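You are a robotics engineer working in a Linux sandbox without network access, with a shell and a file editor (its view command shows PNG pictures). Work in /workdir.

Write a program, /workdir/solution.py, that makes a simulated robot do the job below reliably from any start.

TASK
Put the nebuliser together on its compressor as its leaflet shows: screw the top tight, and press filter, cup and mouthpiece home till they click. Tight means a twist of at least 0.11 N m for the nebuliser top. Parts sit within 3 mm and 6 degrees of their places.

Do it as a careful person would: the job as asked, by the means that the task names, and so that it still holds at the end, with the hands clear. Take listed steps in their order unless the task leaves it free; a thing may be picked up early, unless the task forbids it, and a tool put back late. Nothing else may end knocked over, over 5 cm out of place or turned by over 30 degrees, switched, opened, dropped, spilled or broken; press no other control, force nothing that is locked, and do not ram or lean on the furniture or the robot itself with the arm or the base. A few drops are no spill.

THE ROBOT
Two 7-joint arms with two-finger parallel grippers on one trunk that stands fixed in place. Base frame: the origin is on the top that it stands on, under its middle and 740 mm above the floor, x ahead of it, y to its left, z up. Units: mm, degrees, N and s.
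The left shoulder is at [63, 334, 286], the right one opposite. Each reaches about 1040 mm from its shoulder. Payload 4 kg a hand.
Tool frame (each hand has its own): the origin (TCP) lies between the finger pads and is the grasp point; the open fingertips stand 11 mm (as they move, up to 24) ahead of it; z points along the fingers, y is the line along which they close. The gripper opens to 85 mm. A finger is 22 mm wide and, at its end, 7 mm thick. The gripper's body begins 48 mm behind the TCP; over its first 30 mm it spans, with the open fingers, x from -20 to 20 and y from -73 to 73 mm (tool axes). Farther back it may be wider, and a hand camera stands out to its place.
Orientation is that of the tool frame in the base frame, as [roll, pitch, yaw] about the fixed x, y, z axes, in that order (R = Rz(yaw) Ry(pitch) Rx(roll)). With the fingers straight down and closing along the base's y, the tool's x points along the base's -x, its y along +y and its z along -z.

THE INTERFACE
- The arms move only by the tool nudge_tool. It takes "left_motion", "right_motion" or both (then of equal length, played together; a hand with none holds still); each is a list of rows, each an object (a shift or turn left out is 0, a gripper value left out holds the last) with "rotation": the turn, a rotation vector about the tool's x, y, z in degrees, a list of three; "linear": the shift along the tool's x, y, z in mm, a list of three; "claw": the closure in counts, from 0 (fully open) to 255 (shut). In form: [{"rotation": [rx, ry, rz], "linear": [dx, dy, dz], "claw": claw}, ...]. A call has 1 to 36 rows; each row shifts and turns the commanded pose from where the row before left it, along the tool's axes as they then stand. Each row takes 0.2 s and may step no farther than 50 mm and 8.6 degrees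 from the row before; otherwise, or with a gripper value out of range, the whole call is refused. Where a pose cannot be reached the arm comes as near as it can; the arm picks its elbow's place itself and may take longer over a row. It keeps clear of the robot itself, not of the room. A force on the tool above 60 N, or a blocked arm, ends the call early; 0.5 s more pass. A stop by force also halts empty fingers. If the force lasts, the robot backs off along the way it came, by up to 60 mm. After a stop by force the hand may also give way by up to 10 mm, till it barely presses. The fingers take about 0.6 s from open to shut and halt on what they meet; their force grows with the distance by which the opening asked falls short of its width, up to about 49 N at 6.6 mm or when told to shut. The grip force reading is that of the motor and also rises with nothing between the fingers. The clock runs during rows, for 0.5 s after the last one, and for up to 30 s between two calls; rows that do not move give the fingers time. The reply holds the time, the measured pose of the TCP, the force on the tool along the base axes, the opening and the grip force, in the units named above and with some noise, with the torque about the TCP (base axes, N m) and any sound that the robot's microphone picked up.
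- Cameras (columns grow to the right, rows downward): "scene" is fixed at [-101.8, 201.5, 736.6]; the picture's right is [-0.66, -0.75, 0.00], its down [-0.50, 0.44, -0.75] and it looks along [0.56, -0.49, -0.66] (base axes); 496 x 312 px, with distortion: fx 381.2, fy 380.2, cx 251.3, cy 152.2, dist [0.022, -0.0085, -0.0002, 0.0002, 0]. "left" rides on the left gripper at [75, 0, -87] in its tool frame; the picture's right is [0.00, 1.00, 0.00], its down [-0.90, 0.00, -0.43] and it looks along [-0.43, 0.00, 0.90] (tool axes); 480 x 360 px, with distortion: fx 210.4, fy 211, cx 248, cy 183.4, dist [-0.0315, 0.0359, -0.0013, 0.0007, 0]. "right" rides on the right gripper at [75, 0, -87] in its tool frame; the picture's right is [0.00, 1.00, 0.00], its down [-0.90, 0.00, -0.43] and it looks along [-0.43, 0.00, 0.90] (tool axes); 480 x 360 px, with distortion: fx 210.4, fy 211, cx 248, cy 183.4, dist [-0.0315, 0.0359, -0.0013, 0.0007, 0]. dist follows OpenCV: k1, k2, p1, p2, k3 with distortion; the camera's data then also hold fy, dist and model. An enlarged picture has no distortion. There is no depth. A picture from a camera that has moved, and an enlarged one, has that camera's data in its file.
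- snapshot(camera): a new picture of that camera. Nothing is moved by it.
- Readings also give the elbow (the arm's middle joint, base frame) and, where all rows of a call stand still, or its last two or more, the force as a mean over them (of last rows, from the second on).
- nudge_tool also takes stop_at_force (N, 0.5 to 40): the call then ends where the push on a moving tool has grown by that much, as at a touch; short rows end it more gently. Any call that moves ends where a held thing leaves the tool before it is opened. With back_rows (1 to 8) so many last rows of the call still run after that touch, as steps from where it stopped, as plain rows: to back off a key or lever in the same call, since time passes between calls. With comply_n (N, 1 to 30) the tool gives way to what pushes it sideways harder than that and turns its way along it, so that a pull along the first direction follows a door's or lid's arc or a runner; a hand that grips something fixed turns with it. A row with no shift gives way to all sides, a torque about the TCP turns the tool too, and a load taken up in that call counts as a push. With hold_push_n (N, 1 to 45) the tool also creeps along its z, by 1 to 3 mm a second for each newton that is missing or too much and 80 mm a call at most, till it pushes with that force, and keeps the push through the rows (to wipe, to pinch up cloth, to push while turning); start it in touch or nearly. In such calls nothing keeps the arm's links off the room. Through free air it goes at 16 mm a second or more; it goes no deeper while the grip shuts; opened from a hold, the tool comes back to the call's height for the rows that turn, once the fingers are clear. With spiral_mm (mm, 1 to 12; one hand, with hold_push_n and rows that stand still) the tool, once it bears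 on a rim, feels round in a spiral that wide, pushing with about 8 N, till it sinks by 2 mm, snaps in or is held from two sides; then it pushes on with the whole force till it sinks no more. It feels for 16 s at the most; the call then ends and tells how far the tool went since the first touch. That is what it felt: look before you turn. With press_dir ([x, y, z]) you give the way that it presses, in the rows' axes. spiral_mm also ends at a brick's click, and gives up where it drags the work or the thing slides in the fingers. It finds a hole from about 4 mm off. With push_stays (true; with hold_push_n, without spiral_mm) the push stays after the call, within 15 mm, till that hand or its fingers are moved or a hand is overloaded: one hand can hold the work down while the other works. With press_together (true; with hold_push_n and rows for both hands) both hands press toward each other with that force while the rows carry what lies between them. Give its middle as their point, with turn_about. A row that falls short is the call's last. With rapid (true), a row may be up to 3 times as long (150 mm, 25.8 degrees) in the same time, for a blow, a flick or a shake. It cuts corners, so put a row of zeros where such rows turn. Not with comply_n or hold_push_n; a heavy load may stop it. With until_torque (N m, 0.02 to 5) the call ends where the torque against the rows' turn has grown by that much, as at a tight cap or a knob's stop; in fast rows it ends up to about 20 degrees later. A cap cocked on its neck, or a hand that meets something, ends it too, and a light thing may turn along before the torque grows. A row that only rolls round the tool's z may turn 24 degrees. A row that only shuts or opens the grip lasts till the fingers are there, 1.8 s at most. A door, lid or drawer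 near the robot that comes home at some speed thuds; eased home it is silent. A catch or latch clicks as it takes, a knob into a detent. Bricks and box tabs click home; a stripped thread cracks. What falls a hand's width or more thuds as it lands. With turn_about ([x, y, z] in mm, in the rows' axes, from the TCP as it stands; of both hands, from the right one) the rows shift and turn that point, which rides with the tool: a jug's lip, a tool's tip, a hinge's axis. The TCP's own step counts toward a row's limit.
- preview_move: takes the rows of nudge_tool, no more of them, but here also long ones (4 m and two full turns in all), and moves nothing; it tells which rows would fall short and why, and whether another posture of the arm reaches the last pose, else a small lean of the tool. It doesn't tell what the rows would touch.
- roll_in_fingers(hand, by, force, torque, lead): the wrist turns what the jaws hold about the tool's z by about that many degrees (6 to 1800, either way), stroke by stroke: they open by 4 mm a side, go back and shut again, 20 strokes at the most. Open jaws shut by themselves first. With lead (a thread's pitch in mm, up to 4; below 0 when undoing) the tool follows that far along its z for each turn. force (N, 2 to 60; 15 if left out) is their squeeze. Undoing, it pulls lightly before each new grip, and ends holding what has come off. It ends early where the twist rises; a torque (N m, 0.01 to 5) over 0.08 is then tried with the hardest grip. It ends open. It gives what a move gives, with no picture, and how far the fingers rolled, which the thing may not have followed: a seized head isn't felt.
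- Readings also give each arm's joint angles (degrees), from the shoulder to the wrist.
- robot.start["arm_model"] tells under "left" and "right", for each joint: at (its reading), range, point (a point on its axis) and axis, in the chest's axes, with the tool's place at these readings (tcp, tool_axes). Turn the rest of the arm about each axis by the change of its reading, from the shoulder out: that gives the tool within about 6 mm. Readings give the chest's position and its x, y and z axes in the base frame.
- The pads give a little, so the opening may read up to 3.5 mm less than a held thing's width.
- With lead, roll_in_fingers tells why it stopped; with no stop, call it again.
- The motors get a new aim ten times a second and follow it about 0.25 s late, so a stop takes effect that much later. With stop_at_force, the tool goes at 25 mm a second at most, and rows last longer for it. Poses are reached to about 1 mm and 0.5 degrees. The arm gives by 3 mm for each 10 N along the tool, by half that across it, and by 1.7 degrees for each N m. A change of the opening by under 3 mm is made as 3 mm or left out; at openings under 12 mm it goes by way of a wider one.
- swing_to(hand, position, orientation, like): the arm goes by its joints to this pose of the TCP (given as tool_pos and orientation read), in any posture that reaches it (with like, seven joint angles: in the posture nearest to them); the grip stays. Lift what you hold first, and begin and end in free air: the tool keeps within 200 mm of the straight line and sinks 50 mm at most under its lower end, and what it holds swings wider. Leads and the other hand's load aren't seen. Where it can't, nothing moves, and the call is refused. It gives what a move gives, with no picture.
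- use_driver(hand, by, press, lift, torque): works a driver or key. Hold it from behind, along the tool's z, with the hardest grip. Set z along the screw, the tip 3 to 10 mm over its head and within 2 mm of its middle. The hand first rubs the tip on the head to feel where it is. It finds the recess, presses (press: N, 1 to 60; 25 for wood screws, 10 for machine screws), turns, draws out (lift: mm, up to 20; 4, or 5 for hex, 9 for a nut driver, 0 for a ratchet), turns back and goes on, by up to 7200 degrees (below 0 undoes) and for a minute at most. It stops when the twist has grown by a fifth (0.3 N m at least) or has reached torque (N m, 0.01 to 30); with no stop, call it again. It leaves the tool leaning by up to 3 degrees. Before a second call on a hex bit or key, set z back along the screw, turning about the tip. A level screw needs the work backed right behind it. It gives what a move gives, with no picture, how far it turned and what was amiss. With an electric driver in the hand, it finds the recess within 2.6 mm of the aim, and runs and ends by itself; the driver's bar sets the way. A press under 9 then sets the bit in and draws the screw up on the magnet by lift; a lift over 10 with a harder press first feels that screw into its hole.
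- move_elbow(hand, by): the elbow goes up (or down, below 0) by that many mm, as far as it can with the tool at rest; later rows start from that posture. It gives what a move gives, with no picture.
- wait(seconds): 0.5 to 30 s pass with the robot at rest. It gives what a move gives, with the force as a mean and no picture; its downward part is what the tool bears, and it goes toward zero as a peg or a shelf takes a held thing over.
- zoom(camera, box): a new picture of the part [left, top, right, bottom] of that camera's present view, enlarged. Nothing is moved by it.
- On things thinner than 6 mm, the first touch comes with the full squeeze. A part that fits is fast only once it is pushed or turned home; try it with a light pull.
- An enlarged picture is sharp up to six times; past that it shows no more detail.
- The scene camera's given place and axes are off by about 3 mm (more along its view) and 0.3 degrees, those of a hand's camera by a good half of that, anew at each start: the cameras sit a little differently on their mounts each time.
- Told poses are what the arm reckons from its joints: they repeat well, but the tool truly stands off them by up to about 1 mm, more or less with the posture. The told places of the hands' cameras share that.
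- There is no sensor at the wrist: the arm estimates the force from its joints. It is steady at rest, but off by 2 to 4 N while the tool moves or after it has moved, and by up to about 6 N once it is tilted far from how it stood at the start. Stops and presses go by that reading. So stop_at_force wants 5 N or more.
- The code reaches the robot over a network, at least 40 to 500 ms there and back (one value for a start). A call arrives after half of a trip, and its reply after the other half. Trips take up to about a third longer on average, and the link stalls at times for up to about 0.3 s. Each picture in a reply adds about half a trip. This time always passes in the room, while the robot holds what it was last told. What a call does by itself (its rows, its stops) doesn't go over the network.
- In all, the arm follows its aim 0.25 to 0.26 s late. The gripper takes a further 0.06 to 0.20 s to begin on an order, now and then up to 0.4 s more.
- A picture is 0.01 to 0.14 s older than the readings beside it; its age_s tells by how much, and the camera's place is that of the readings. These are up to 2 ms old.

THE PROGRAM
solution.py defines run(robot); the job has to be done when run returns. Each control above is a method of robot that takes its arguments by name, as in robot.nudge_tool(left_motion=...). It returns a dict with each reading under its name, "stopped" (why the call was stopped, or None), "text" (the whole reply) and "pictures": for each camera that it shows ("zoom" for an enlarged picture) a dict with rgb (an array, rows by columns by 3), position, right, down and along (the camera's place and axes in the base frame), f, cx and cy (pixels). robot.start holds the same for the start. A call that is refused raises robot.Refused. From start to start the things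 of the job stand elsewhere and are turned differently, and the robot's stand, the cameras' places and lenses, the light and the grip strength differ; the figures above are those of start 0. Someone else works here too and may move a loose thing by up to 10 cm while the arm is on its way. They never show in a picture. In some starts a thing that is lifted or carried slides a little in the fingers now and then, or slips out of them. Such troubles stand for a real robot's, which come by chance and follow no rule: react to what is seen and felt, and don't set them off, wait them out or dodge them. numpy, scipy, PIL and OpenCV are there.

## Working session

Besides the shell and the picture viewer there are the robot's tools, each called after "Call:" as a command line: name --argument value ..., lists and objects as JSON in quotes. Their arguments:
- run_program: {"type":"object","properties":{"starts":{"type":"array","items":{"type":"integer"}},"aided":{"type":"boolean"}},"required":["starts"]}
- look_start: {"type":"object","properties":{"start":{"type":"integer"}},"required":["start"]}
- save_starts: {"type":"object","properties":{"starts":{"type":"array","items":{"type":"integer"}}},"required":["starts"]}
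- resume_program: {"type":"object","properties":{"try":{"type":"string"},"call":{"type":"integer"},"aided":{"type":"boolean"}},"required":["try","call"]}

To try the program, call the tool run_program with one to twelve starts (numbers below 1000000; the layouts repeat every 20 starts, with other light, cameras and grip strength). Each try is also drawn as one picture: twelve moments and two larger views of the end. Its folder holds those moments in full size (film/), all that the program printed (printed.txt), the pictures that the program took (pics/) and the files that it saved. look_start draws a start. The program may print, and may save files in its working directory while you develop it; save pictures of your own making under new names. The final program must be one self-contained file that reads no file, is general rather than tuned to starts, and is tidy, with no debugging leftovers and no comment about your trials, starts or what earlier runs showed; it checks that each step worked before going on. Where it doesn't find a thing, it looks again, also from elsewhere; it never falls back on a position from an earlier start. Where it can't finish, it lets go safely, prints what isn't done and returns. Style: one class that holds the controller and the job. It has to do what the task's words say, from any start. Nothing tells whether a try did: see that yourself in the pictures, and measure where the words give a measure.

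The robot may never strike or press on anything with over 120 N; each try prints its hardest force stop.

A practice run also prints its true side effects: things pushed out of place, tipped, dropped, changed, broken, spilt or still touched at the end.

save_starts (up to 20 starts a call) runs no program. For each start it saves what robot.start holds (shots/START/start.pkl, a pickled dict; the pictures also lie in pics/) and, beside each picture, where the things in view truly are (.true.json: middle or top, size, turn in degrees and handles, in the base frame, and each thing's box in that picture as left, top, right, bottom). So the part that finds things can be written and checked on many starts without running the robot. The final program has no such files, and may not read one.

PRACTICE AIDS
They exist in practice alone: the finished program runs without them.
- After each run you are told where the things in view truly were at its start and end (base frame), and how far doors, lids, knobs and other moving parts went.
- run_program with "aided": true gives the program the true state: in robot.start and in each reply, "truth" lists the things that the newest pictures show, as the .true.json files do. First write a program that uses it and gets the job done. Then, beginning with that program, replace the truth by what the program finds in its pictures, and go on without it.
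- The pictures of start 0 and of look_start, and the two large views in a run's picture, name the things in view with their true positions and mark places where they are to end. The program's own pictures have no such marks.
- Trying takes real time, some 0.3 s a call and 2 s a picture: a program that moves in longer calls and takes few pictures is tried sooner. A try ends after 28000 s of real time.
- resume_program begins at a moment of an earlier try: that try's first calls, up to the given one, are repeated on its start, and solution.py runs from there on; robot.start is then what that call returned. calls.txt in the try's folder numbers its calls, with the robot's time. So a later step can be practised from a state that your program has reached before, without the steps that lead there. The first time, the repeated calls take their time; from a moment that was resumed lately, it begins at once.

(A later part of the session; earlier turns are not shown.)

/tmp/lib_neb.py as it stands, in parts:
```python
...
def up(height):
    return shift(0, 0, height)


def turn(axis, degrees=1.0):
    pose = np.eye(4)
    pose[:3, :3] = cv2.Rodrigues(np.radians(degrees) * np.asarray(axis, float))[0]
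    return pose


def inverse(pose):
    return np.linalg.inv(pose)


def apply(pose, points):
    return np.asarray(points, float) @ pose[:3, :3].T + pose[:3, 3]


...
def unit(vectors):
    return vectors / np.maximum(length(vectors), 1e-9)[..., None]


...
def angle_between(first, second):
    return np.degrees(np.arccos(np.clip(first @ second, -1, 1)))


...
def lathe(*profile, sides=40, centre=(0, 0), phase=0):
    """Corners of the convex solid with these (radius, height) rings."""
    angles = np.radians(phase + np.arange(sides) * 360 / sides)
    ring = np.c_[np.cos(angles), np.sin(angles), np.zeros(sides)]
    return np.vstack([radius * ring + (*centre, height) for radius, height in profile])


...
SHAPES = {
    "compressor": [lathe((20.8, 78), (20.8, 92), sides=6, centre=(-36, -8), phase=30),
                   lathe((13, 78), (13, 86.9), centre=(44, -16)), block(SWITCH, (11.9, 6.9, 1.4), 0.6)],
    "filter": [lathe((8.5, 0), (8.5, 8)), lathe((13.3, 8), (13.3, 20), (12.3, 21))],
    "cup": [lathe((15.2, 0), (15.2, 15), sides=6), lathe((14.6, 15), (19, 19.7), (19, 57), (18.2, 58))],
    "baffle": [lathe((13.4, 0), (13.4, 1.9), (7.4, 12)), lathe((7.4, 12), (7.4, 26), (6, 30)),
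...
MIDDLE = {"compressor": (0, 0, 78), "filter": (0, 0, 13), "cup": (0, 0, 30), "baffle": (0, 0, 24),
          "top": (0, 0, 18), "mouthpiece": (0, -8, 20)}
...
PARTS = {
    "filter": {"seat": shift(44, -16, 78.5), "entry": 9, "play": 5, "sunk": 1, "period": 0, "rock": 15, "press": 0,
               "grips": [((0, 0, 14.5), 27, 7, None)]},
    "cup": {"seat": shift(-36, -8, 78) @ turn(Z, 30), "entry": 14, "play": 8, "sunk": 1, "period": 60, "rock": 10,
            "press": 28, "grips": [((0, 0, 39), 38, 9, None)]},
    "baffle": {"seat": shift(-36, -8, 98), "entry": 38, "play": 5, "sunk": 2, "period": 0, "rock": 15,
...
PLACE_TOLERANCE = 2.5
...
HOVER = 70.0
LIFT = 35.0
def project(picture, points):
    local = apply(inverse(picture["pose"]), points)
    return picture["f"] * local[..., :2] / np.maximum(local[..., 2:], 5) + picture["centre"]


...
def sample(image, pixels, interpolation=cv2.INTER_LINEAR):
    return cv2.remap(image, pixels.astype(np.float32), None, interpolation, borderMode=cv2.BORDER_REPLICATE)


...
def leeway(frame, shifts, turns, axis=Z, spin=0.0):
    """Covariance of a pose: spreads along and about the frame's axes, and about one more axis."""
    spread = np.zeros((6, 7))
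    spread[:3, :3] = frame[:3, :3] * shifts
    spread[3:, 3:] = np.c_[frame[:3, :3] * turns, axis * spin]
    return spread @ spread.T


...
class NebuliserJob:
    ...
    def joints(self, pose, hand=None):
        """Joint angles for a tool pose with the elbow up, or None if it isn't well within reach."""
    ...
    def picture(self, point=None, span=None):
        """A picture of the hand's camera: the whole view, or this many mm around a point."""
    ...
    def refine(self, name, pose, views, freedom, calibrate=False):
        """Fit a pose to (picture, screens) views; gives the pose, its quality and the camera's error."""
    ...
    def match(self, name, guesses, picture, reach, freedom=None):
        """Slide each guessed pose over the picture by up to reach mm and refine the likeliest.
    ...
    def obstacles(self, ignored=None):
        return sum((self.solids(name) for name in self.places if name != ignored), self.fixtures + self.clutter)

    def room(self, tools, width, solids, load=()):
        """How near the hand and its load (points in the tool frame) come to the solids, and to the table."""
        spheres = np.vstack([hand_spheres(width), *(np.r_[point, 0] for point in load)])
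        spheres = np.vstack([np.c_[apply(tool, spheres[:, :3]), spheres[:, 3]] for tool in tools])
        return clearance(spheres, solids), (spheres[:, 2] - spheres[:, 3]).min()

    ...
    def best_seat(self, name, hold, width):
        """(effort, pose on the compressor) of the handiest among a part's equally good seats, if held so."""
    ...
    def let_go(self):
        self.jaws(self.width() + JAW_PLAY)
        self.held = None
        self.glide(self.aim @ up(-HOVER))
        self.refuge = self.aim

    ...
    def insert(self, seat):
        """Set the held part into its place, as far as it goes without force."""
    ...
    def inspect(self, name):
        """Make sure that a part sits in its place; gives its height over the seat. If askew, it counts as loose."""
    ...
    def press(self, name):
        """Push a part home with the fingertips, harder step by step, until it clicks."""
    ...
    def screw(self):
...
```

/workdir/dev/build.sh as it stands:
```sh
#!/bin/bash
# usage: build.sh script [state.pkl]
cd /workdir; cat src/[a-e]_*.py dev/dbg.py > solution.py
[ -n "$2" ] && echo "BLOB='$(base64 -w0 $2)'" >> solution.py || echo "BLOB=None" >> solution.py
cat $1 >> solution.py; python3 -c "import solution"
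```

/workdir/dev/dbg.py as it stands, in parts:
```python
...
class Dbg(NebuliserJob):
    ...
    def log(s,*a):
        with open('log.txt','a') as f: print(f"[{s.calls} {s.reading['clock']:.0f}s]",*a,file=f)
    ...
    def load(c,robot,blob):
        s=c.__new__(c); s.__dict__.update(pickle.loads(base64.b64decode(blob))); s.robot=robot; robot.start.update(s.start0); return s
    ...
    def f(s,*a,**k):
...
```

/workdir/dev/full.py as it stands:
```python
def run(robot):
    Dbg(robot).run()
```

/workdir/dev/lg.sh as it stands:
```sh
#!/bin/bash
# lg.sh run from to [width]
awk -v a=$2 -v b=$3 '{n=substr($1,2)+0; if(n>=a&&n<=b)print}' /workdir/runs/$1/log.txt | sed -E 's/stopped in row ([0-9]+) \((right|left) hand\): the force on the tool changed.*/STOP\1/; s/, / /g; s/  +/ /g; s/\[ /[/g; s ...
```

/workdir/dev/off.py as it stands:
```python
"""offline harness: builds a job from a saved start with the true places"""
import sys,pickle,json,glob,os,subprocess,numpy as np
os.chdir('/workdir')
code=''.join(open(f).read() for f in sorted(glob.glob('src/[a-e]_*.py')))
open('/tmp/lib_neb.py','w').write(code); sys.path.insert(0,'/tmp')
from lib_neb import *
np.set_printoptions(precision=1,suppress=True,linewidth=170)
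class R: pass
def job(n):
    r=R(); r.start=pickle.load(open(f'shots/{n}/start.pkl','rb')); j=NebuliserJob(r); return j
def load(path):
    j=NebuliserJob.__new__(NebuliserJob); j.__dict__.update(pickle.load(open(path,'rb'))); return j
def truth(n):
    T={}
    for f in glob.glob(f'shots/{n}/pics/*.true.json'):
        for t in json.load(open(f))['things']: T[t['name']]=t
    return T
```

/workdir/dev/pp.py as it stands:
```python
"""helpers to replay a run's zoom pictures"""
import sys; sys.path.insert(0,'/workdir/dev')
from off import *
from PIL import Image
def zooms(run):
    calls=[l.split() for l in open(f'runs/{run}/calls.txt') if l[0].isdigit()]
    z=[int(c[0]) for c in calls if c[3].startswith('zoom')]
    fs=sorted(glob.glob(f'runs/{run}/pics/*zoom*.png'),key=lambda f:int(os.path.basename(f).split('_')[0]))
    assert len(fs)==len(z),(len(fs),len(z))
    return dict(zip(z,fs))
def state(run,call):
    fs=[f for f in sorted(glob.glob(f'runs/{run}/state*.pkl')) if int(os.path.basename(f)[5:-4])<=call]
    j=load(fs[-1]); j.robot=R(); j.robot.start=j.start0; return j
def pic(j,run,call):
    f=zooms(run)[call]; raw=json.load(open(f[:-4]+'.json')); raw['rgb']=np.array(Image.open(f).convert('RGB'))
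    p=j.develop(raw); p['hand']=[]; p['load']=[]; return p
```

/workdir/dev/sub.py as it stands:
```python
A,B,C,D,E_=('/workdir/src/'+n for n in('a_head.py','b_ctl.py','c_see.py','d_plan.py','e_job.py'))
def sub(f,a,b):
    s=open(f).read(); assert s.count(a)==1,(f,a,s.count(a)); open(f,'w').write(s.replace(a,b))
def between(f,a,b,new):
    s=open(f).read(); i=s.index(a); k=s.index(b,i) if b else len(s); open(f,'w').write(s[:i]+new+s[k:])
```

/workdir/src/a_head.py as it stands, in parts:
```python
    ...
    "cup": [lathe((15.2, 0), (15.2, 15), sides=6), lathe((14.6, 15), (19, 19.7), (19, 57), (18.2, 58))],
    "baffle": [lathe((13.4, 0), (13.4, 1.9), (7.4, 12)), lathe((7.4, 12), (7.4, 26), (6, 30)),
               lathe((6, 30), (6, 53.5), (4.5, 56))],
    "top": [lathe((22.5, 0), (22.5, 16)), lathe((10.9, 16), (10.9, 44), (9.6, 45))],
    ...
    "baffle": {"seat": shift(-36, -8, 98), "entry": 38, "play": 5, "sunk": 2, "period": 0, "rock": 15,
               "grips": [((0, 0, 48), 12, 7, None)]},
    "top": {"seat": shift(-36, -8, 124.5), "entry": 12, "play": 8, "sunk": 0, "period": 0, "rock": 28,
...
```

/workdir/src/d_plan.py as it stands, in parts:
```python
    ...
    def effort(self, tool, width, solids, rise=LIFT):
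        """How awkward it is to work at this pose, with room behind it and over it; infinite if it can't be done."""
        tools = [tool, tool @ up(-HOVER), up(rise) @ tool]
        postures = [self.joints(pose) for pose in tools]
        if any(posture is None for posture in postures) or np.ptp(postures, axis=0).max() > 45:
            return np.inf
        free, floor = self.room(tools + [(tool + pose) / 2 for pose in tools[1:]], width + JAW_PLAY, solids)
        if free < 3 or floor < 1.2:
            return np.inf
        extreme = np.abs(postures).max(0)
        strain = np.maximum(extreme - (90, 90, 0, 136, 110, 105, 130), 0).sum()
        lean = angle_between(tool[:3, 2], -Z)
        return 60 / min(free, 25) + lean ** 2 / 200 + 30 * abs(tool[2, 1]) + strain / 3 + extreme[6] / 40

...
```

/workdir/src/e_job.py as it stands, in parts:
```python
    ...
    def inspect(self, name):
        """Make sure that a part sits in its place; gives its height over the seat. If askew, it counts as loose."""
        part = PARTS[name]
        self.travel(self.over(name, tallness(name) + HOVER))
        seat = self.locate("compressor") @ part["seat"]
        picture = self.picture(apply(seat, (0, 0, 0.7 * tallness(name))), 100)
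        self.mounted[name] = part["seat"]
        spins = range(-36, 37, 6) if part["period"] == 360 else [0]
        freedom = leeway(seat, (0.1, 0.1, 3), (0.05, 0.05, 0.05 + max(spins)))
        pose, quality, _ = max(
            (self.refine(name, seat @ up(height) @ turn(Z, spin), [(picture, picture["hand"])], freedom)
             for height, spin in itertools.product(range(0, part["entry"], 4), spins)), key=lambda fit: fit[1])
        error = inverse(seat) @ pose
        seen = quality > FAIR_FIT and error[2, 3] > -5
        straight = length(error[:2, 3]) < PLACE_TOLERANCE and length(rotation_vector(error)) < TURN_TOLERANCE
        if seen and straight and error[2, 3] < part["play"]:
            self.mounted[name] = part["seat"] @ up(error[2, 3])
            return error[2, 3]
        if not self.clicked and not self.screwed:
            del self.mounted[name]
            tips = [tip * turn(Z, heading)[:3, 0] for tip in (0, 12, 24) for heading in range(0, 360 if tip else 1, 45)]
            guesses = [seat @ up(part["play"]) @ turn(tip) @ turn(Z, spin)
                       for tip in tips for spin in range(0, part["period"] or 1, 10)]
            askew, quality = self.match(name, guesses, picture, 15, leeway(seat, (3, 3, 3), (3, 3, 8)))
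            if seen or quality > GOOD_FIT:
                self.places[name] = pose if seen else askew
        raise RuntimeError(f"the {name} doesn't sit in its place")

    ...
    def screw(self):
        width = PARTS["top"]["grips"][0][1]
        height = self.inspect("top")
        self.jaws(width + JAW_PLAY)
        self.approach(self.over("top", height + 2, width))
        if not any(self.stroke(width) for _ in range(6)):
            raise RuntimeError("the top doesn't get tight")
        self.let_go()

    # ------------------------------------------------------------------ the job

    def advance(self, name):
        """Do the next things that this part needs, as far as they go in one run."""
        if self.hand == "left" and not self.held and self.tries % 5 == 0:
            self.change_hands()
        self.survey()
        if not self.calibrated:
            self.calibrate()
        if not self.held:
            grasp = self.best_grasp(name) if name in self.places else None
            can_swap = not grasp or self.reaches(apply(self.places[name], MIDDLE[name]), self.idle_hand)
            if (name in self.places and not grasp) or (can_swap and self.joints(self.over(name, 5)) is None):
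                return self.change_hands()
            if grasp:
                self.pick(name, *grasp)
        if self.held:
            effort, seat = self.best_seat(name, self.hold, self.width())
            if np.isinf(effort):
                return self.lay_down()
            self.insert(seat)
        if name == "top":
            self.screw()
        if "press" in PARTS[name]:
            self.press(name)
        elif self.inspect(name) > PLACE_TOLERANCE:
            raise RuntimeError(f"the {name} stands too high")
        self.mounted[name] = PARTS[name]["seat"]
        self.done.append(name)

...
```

View /workdir/view/a.png

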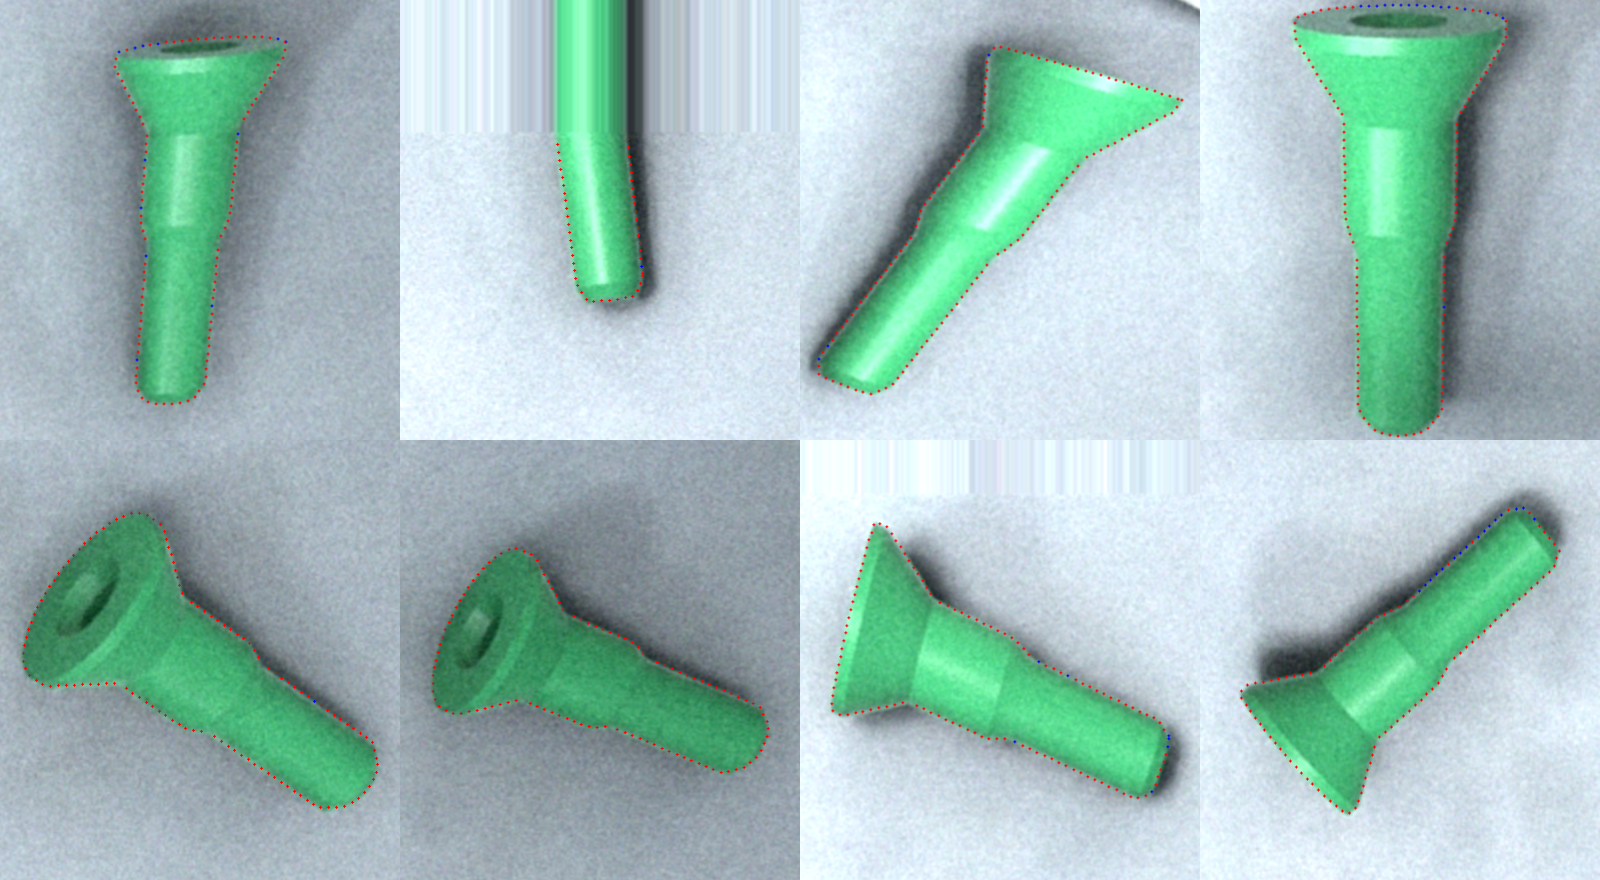

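```bash
cd /workdir && cat > dev/t4.py <<'EOF'
from pp import *
import re
D=[d for i,d in enumerate(pickle.load(open('/tmp/baf.pkl','rb'))) if i!=1]
for n in (1,2,4,5,6,7,9,10):
    run=f'026_start{n}'
    L=open(f'runs/{run}/log.txt').read().split('>> advance baffle')[1]
    cs=[int(m) for m in re.findall(r'\[(\d+) \d+s\] +FIT conf baff',L)][:2]
    for c in cs:
        j=state(run,c); p=pic(j,run,c)
        if 'baffle' not in j.places: continue
        pose,q=j.match('baffle',[j.places.pop('baffle')],p,8)
        if q>.8: D.append((p,pose))
print(len(D))
def score(v):
    R,z0,z1,r1,z2,z3,r2,z4,r3,H=v
    SHAPES['baffle']=[lathe((R,0),(R,z0),(r1,z1)),lathe((r1,z1),(r1,z2),(r2,z3)),lathe((r2,z3),(r2,z4),(r3,H))]
    return np.array([j.refine('baffle',pose,[(p,[])],leeway(np.eye(4),(1,1,.1),(.02,.02,3)))[1] for p,pose in D])
v=np.array([13.4,1.9,12,7.4,26,30,6,53.5,4.5,56]); w=np.r_[[2]*7,[1]*(len(D)-7)]; b=score(v)@w; print(score(v).round(2).tolist())
for step in (.4,.2,.1):
  for it in range(2):
    for i in range(10):
        for s in (step,-step):
            u=v.copy(); u[i]+=s*(2 if i in(2,4,5,7) else 1); c=score(u)@w
            if c>b+.01: b,v=c,u; break
  print(v.round(2).tolist(),score(v).round(2).tolist())
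EOF
cd dev && time python3 t4.py
```

```text
23
[0.64, 0.92, 0.79, 0.88, 0.9, 0.81, 0.81, 0.93, 0.93, 0.96, 0.88, 0.97, 0.91, 0.95, 0.95, 0.95, 0.95, 0.97, 0.9, 0.97, 0.97, 0.97, 0.91]
[13.4, 1.9, 12.0, 7.4, 25.2, 30.0, 6.0, 53.5, 4.5, 56.0] [0.65, 0.92, 0.78, 0.88, 0.9, 0.82, 0.8, 0.93, 0.94, 0.97, 0.88, 0.98, 0.91, 0.95, 0.96, 0.95, 0.95, 0.97, 0.9, 0.97, 0.96, 0.98, 0.91]
[13.4, 1.9, 12.0, 7.4, 25.2, 30.4, 5.8, 53.9, 4.5, 56.0] [0.7, 0.88, 0.78, 0.9, 0.91, 0.85, 0.8, 0.96, 0.95, 0.99, 0.9, 0.97, 0.89, 0.96, 0.96, 0.96, 0.96, 0.98, 0.87, 0.98, 0.97, 0.97, 0.88]
[13.4, 2.0, 12.2, 7.4, 25.2, 30.4, 5.9, 53.5, 4.5, 56.0] [0.7, 0.9, 0.81, 0.89, 0.9, 0.85, 0.83, 0.95, 0.94, 0.98, 0.9, 0.97, 0.9, 0.96, 0.96, 0.96, 0.95, 0.98, 0.9, 0.98, 0.98, 0.98, 0.91]
real	0m26.079s
user	0m24.574s
sys	0m0.209s
```

```bash
cd /workdir && python3 - <<'EOF'
import sys; sys.path.insert(0,'dev')
from sub import *
sub(A,'''[lathe((13.4, 0), (13.4, 1.9), (7.4, 12)), lathe((7.4, 12), (7.4, 26), (6, 30)),
               lathe((6, 30), (6, 53.5), (4.5, 56))]''','''[lathe((13.4, 0), (13.4, 2), (7.4, 12.2)), lathe((7.4, 12.2), (7.4, 25.2), (5.9, 30.4)),
               lathe((5.9, 30.4), (5.9, 53.5), (4.5, 56))]''')
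EOF
cat > dev/t5.py <<'EOF'
from pp import *
import re
ims=[]
for run in sorted(os.path.basename(d) for d in glob.glob('runs/02[56]_start*')):
    L=open(f'runs/{run}/log.txt').read()
    for c in [int(m) for m in re.findall(r'\[(\d+) \d+s\] +FIT insp baff',L)][:3]:
        j=state(run,c); j.held=None; name='baffle'; part=PARTS[name]; j.mounted[name]=part['seat']
        place=j.places.pop('compressor'); place,q=j.match('compressor',[place],pic(j,run,c-1),8); j.places['compressor']=place
        p=pic(j,run,c); seat=place@part['seat']; out=[]
        for mask,lat in ((0,.1),(1,.1),(1,.3)):
            scr=[apply(seat,SHAPES[name][1])] if mask else []
            fits=[j.refine(name,seat@up(h),[(p,scr)],leeway(seat,(lat,lat,3),(.05,.05,.05))) for h in range(0,38,4)]
            pose,q,_=max(fits,key=lambda f:f[1]); out.append(f"q{q:.2f} {(inverse(seat)@pose)[:3,3]} first q{fits[0][1]:.2f} z{(inverse(seat)@fits[0][0])[2,3]:.1f}")
        t=sample(p['tone']-np.median(p['tone'],(0,1)),project(p,apply(seat,[[(0,0,56)]])))[0,0]
        print(run,c,' | '.join(out),f'{t[1]-max(t[0],t[2]):.2f}')
EOF
cd dev && python3 t5.py
```

```text
025_start1 200 q0.59 [ 0.  -0.   0.2] first q0.59 z0.2 | q0.83 [ 0.  -0.   0.2] first q0.83 z0.2 | q0.86 [ 0.  -0.1  0.4] first q0.86 z0.4 0.33
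025_start2 333 q0.57 [-0.1  0.   2. ] first q0.57 z2.0 | q0.85 [-0.1  0.   2. ] first q0.84 z2.0 | q0.88 [-0.2 -0.   2.3] first q0.87 z2.0 0.30
025_start3 173 q0.58 [-0.1  0.   7. ] first q0.54 z1.2 | q0.76 [-0.1  0.   1.3] first q0.76 z1.3 | q0.83 [-0.3  0.1  1.4] first q0.83 z1.4 0.32
025_start32 189 q0.58 [ 0.1 -0.1  7.3] first q0.57 z1.6 | q0.86 [ 0.1 -0.1  1.6] first q0.86 z1.6 | q0.92 [ 0.2 -0.1  1.8] first q0.92 z1.8 0.37
025_start8 175 q0.55 [ 0.  -0.   7.6] first q0.52 z1.7 | q0.77 [0.  0.  1.8] first q0.77 z1.8 | q0.81 [0.1 0.  1.7] first q0.81 z1.7 0.33
026_start1 275 q0.34 [-0.   0.   7.5] first q0.23 z-0.7 | q0.37 [0.  0.  7.6] first q0.18 z0.8 | q0.36 [0.1 0.2 7.6] first q0.18 z1.9 -0.05
026_start1 315 q0.38 [-0.  -0.  12.8] first q0.21 z-0.7 | q0.40 [ 0.   0.  12.9] first q0.17 z-0.8 | q0.40 [ 0.1  0.  13. ] first q0.17 z-0.6 -0.05
026_start1 355 q0.31 [0.  0.  7.8] first q0.20 z0.5 | q0.38 [0.  0.  8.1] first q0.20 z3.0 | q0.41 [0.  0.2 7.8] first q0.20 z2.6 -0.04
026_start10 193 q0.65 [ 0.  -0.   7.3] first q0.59 z2.3 | q0.83 [0.  0.  2.4] first q0.83 z2.4 | q0.84 [-0.   0.1  2.6] first q0.83 z2.4 0.34
026_start2 216 q0.63 [-0.   0.   2.3] first q0.63 z2.3 | q0.89 [-0.  -0.   2.4] first q0.89 z2.3 | q0.90 [-0.1 -0.1  2.6] first q0.90 z2.4 0.31
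026_start4 172 q0.61 [ 0.1 -0.1  1.6] first q0.61 z1.6 | q0.84 [ 0.1 -0.1  1.6] first q0.84 z1.6 | q0.92 [ 0.2 -0.3  1.8] first q0.92 z1.6 0.30
026_start5 211 q0.63 [0.1 0.  2. ] first q0.53 z1.6 | q0.85 [0.1 0.  2. ] first q0.85 z1.9 | q0.93 [0.3 0.2 2.2] first q0.93 z2.0 0.33
026_start6 215 q0.58 [ 0.  -0.  11.8] first q0.57 z-0.1 | q0.76 [ 0.1 -0.1  0. ] first q0.76 z0.0 | q0.87 [ 0.3 -0.1  0.2] first q0.87 z0.2 0.33
026_start6 258 q0.61 [ 0. -0. 12.] first q0.55 z0.5 | q0.82 [ 0.1 -0.   0.4] first q0.82 z0.4 | q0.88 [ 0.3 -0.1  0.6] first q0.88 z0.6 0.33
026_start6 300 q0.65 [ 0.  -0.  12.3] first q0.56 z0.3 | q0.84 [ 0.1 -0.   0.3] first q0.84 z0.3 | q0.89 [ 0.2 -0.1  0.4] first q0.89 z0.4 0.33
026_start7 310 q0.56 [-0.1  0.1  7.6] first q0.48 z0.8 | q0.77 [-0.1  0.1  2.6] first q0.76 z2.4 | q0.94 [-0.4  0.3  2.6] first q0.94 z2.6 0.29
026_start7 353 q0.60 [-0.1  0.1  2.4] first q0.60 z2.4 | q0.87 [-0.1  0.1  2.5] first q0.87 z2.4 | q0.93 [-0.3  0.1  2.7] first q0.92 z2.5 0.29
026_start9 204 q0.63 [0.  0.  2.4] first q0.62 z2.4 | q0.90 [0.  0.  2.4] first q0.90 z2.3 | q0.91 [0.  0.1 2.6] first q0.91 z2.4 0.32
```

```bash
cd /workdir && python3 - <<'EOF'
import sys; sys.path.insert(0,'dev')
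from sub import *
sub(E_,'''        pose, quality, _ = max(
            (self.refine(name, seat @ up(height) @ turn(Z, spin), [(picture, picture["hand"])], freedom)
             for height, spin in itertools.product(range(0, part["entry"], 4), spins)), key=lambda fit: fit[1])
''','''        view = picture, picture["hand"] + [apply(seat, piece) for piece in SHAPES[name][1:part["sunk"]]]
        pose, quality, _ = max(
            (self.refine(name, seat @ up(height) @ turn(Z, spin), [view], freedom)
             for height, spin in itertools.product(range(0, part["entry"], 4), spins)), key=lambda fit: fit[1])
''')
sub(E_,'''            raise RuntimeError("the top doesn't get tight")
        self.let_go()
''','''            raise RuntimeError("the top doesn't get tight")
        self.let_go()
        if self.inspect("top") > PLACE_TOLERANCE:
            raise RuntimeError("the top stands too high")
''')
sub(E_,'''        if name == "top":
            self.screw()
        if "press" in PARTS[name]:
            self.press(name)
        elif self.inspect(name) > PLACE_TOLERANCE:
            raise RuntimeError(f"the {name} stands too high")
''','''        if name == "top":
            self.screw()
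        elif "press" in PARTS[name]:
            self.press(name)
        else:
            self.inspect(name)
''')
EOF
cat > dev/t6.py <<'EOF'
from pp import *
j=state('026_start1',170); name='baffle'; hold=j.hold
view=unit(j.arms[j.hand]["mount"][:3, 3] - apply(hold, MIDDLE[name]))
print(angle_between(hold[:3,2],-Z),angle_between(hold[:3,2],view), j.best_seat(name,hold,13.1)[0])
EOF
cd dev && python3 t6.py; cd ..; grep -c "lay_down" runs/026*/log.txt; cat runs/026_start5/printed.txt runs/026_start7/printed.txt runs/026_start10/printed.txt | cut -c1-250
```

```text
19.80857141605213 47.34269774754158 inf
runs/026_start1/log.txt:5
runs/026_start10/log.txt:5
runs/026_start2/log.txt:4
runs/026_start4/log.txt:2
runs/026_start5/log.txt:5
runs/026_start6/log.txt:4
runs/026_start7/log.txt:5
runs/026_start9/log.txt:4
(cup) (baf) (hands changed)
(mou) [340] Setback: there is no free way for the arm.
(mou) (mou) The nebuliser is put together.
[49] Setback: the compressor is no longer where it was.
(hands changed)
(cup) (cup) (cup) (cup) (hands changed)
[310] Setback: the baffle doesn't sit in its place.
[318] Setback: the baffle is no longer where it was.
(mou) The nebuliser is put together.
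(cup) (cup) (mou) (mou) [324] Setback: swing_to was refused: it found no way there; nothing moved.
(mou) The nebuliser is put together.
```

```bash
cd /workdir && cat > dev/t6.py <<'EOF'
from pp import *
j=state('026_start1',170); name='baffle'; hold=j.hold; part=PARTS[name]
print(j.places['compressor']@part['seat'][:,3], j.arms['right']['range'].tolist())
for yaw in range(0,360,30):
    seat = part["seat"] @ turn(Z, yaw); tool = up(3)@j.places["compressor"] @ seat @ inverse(hold)
    tools=[tool, tool @ up(-HOVER), up(part['entry']+LIFT) @ tool]
    r=j.arms['right']['range'].copy(); j.arms['right']['range']=r*2
    print(yaw,[j.joints(t).round() if j.joints(t) is not None else None for t in tools[::2]], np.round(j.room(tools,26,j.obstacles(name)),1)); j.arms['right']['range']=r
EOF
cd dev && python3 t6.py; cd ..; dev/lg.sh 026_start5 170 186 150;  dev/lg.sh 026_start5 336 343 150; dev/lg.sh 026_start10 318 328 150
```

```text
[ 329.3 -221.1   98.1    1. ] [[-175.0, 175.0], [-126.0, 126.0], [-175.0, 175.0], [2.0, 145.0], [-175.0, 175.0], [-117.0, 117.0], [-175.0, 175.0]]
0 [array([ 24.,  24.,  -0., 109.,   2.,  67.,   4.]), array([ 24.,  18.,  -0., 102.,   2.,  80.,   5.])] [  3. 139.]
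30 [array([ 32.,  22.,  -0., 112.,  10.,  64.,  21.]), array([ 32.,  16.,  -0., 105.,   9.,  77.,  24.])] [  3. 139.]
60 [array([ 39.,  18.,  -0., 118.,  18.,  57.,  39.]), array([ 39.,  11.,  -0., 111.,  16.,  71.,  43.])] [  3. 139.]
90 [array([ 44.,  13.,  -0., 127.,  26.,  48.,  57.]), array([ 44.,   5.,  -0., 119.,  22.,  63.,  65.])] [  3.  139.1]
120 [array([ 43.,   6.,  -0., 136.,  33.,  37.,  80.]), array([ 43.,  -3.,  -0., 127.,  24.,  52.,  92.])] [  3.  139.1]
150 [array([ 35.,   0.,  -0., 142.,  29.,  23., 119.]), array([ 35., -10.,  -0., 133.,  17.,  42., 134.])] [  3.  139.1]
180 [array([  17.,   -1.,   -0.,  144.,  -13.,   18., -156.]), array([  17.,  -11.,   -0.,  134.,   -7.,   38., -163.])] [  3.  139.1]
210 [array([  4.,   3.,  -0., 139., -34.,  30., -96.]), array([   4.,   -6.,   -0.,  130.,  -23.,   47., -110.])] [  3.  139.1]
240 [array([ -0.,  10.,  -0., 131., -30.,  43., -67.]), array([ -0.,   1.,  -0., 123., -24.,  58., -77.])] [  3.  139.1]
270 [array([  2.,  16.,  -0., 122., -22.,  53., -48.]), array([  2.,   8.,  -0., 115., -19.,  67., -54.])] [  3. 139.]
300 [array([  8.,  21.,  -0., 115., -14.,  61., -30.]), array([  8.,  14.,  -0., 108., -13.,  74., -34.])] [  3. 139.]
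330 [array([ 16.,  23.,  -0., 110.,  -6.,  66., -13.]), array([ 16.,  17.,  -0., 103.,  -5.,  79., -14.])] [  3. 139.]
[170] swing [186.9 -309.5 170.1] [-179.8 30.0 -29.9] F [-0.5 1.7 -1.9] Tz 0.49 w 13.2 38.2 
[171] swing [184.0 -73.0 97.6] [-179.9 29.9 60.1] F [-1.0 2.7 0.4] Tz 0.22 w 13.2 37.2 
[172] FIT hold baff q0.98 [0. -0.8 -0.2] [-0.1 -0.1 0. ] err [0.1 0.4 -0.2] tilt 0/0
[173] nudge stop [183.9 -72.4 71.2] [-179.9 29.9 60.1] F [-1.2 3.1 1.6] Tz 0.32 w 13.2 37.2 
[174] nudge stop [184.2 -72.3 62.4] [-179.9 29.9 60.1] F [-0.1 3.1 3.0] Tz 0.44 w 13.2 37.8 ['STOP8
[175] nudge [184.1 -72.4 62.4] [-179.9 29.9 60.1] F [-0.3 3.0 2.4] Tz 0.46 w 26.9 0.0 
[176] nudge [201.7 -42.0 123.3] [-179.9 29.9 60.1] F [-1.1 2.5 0.7] Tz 0.17 w 26.9 0.0 
[177] ID baffle q0.96 [180.4 -79.4 24. ] tilt 0
[177] >> advance baffle
[177] >> survey
[178] swing [400.2 -200.8 320.4] [-179.9 0.0 0.1] F [-1.2 2.2 0.1] Tz 0.26 w 26.9 0.0 
[180] FIT conf top q0.89 [-0.3 -0.3 -0. ] [-0. -0. 0.] err [-0.1 -0.3 -0.5] tilt 0/0
[181] FIT conf mout q0.86 [-0.4 -0.4 -0. ] [0. 0. -0.] err [-0.9 0.2 0.5] tilt 90/90
[182] FIT conf comp q0.88 [-0.2 -0.4 0. ] [-0. 0. -0.] err [-0.2 -0. 0. ] tilt 0/0
[182] >> best_grasp baffle
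[182] -> lean 0 w 12 cpu 2.5 [64. 24. -0. 136. 0. 20. -4.]
[182] >> pick baffle
[183] nudge [400.0 -200.3 320.2] [-179.9 0.0 0.3] F [-1.1 2.2 0.0] Tz 0.26 w 26.9 0.1 
[184] swing [179.9 -79.9 134.7] [-179.9 -0.1 60.1] F [-0.4 1.1 0.4] Tz 0.19 w 26.9 0.1 
[185] FIT conf baff q0.93 [-0.3 -0.5 0. ] [-0. -0. -0.] err [0.1 0.1 0. ] tilt 0/0
[186] nudge stop [179.9 -80.4 99.9] [-179.9 0.1 60.0] F [-0.8 1.8 0.5] Tz 0.11 w 26.9 0.0 
[336] FIT conf mout q0.90 [0.2 -0.2 0. ] [-0.1 -0. -0. ] err [0.6 1.2 0.6] tilt 90/90
[337] nudge [210.8 -369.3 28.6] [179.9 -6.0 -117.4] F [-1.1 1.9 0.0] Tz -0.14 w 36.0 42.3 
[338] FIT conf mout q0.90 [0.3 -0.2 -0. ] [-0.2 -0. -0. ] err [0.9 1.1 0.5] tilt 90/90
[339] nudge stop [210.6 -368.9 63.6] [179.9 -6.0 -117.4] F [0.2 0.5 -3.4] Tz -0.24 w 36.0 42.3 
[340] FIT hold mout q0.83 [0.4 -1. 0.7] [0.1 -0. 1. ] err [1.1 0.4 1.3] tilt 90/90
[340] >> lay_down
[340] >> stopover
[340] -> [340. -52. 14.] tilt 90 cpu 0.8
[340] !! there is no free way for the arm
[340] >> back_off
[341] nudge [213.2 -363.1 98.1] [179.9 -6.0 -117.4] F [-0.3 0.9 -1.0] Tz -0.11 w 36.0 42.4 
[341] >> advance mouthpiece
[341] >> survey
[342] swing [400.2 -200.0 319.9] [180.0 -0.1 0.0] F [-0.5 -0.2 -0.9] Tz -0.39 w 36.0 42.1 
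[318] nudge stop [252.1 -128.6 27.2] [174.7 39.9 -65.0] F [-1.8 1.2 2.3] Tz -0.24 w 70.4 0.0 
[319] FIT conf mout q0.87 [0.1 0.2 -0. ] [-0.4 -0. -0. ] err [0.8 -0.1 0.5] tilt 90/90
[320] nudge [252.2 -128.7 27.5] [174.7 39.9 -65.0] F [-1.9 0.8 2.7] Tz -0.23 w 56.4 34.0 
[321] FIT conf mout q0.89 [-0.7 -0.3 0. ] [-0.1 -0. -0. ] err [1.1 -0.5 0.5] tilt 90/90
[322] nudge stop [253.2 -128.8 62.2] [174.8 39.9 -64.9] F [-3.8 3.4 0.4] Tz -0.48 w 56.4 33.8 
[323] FIT hold mout q0.95 [-0.8 0.1 -0.2] [0.2 -0.5 -0.3] err [0.3 -0.5 -0. ] tilt 90/90
[323] >> lay_down
[323] >> stopover
[323] -> [253. -124. 0.] tilt 0 cpu 0.3
[324] swing [253.4 -128.6 119.6] [174.7 39.9 -65.0] F [-3.1 1.0 0.9] Tz -0.52 w 56.4 34.1 
[324] !! swing_to was refused: it found no way there; nothing moved
[324] >> back_off
[325] nudge [253.2 -128.8 119.8] [174.7 39.9 -65.0] F [-3.0 0.9 1.4] Tz -0.54 w 56.4 33.9 
[325] >> advance mouthpiece
[325] >> survey
[326] swing [400.6 -200.4 320.1] [179.9 0.0 -0.1] F [-1.8 0.0 0.2] Tz -0.22 w 56.4 34.1 
[328] FIT conf comp q0.92 [0. 0. 0.] [-0. -0. -0.] err [-0. 0.5 0. ] tilt 0/0
[328] >> lay_down
[328] >> stopover
[328] -> [253. -84. 0.] tilt 0 cpu 0.3
```

```bash
cd /workdir && python3 - <<'EOF'
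import sys; sys.path.insert(0,'dev')
from sub import *
sub(A,'"grips": [((0, 0, 48), 12, 7, None)]','"grips": [((0, 0, 49), 12, 6, None)]')
sub(D,'if free < 3 or floor < 1.2:','if free < (2 if self.held else 3) or floor < 1.2:')
EOF
cat > dev/sum.sh <<'EOF'
#!/bin/bash
python3 - "$@" <<'PY'
import sys,glob,re
for d in sorted(glob.glob(f'/workdir/runs/{sys.argv[1]}_start*'),key=lambda d:int(d.split('start')[1])):
    L=open(d+'/log.txt').read()
    ins=' '.join(f"{n[0]}{q[1:]}/{float(v.split()[2]):.1f}" for n,q,v in re.findall(r'FIT insp (\w+) q([\d.]+) \[([^]]*)\]',L)[:9])
    S=L.split('>> screw')[-1].split('>> advance mouth')[0]
    tz=re.findall(r'nudge.* Tz ([-\d.]+) w 4[345]',S)[-3:]
    mq=sorted((q,a,n) for a,n,q in re.findall(r'FIT (conf|hold) (\w+) q([\d.]+)',L) if (a,n)!=('hold','baff'))[:2]
    print(d.split('_')[-1],ins,'| spir',L.count('spir'),'snaps',L.count('snap'),'Tz',*tz,'| minq',*[' '.join(m) for m in mq],'|',re.findall(r'\[\d+ (\d+s)\]',L)[-1])
PY
EOF
dev/build.sh dev/full.py; dev/sum.sh 026
```

```text
start1 f.79/2.4 c.91/1.3 b.46/10.5 b.48/9.2 b.49/9.0 b.48/8.6 b.47/8.9 b.51/8.9 b.47/10.0 | spir 0 snaps 2 Tz | minq 0.67 hold cup 0.72 hold cup | 854s
start2 f.77/2.2 c.97/1.5 b.67/2.0 t.93/4.9 t.92/0.2 m.58/9.7 | spir 0 snaps 3 Tz 0.34 0.89 1.15 | minq 0.60 conf comp 0.60 conf comp | 546s
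start4 f.79/3.1 c.97/1.8 b.63/1.3 t.92/5.1 t.92/0.9 m.87/11.4 | spir 0 snaps 3 Tz 0.24 0.74 0.8 | minq 0.59 conf mout 0.64 conf comp | 443s
start5 f.85/2.0 c.95/1.3 b.65/1.7 t.93/4.7 t.91/0.2 m.91/11.4 | spir 0 snaps 3 Tz 0.36 0.58 0.59 | minq 0.69 conf comp 0.69 conf comp | 721s
start6 f.81/2.3 c.97/1.3 b.60/6.4 b.61/6.6 b.60/-0.0 t.93/4.6 t.93/0.1 m.90/4.9 | spir 0 snaps 3 Tz 0.5 1.09 1.03 | minq 0.67 hold mout 0.67 hold mout | 698s
start7 f.84/2.7 c.96/1.7 b.61/9.8 b.64/2.2 t.92/4.8 t.92/0.8 m.87/12.8 | spir 0 snaps 3 Tz 0.07 0.73 0.49 | minq 0.59 conf comp 0.60 conf comp | 933s
start9 f.79/1.7 c.93/1.4 b.71/2.1 t.91/4.6 t.90/-0.1 m.75/10.9 | spir 0 snaps 3 Tz 0.23 0.88 0.9 | minq 0.58 conf mout 0.64 hold cup | 536s
start10 f.78/1.6 c.96/1.1 b.64/2.1 t.92/4.5 t.92/-0.2 m.87/10.9 | spir 0 snaps 3 Tz 0.09 0.87 0.71 | minq 0.68 conf comp 0.70 conf comp | 503s
```

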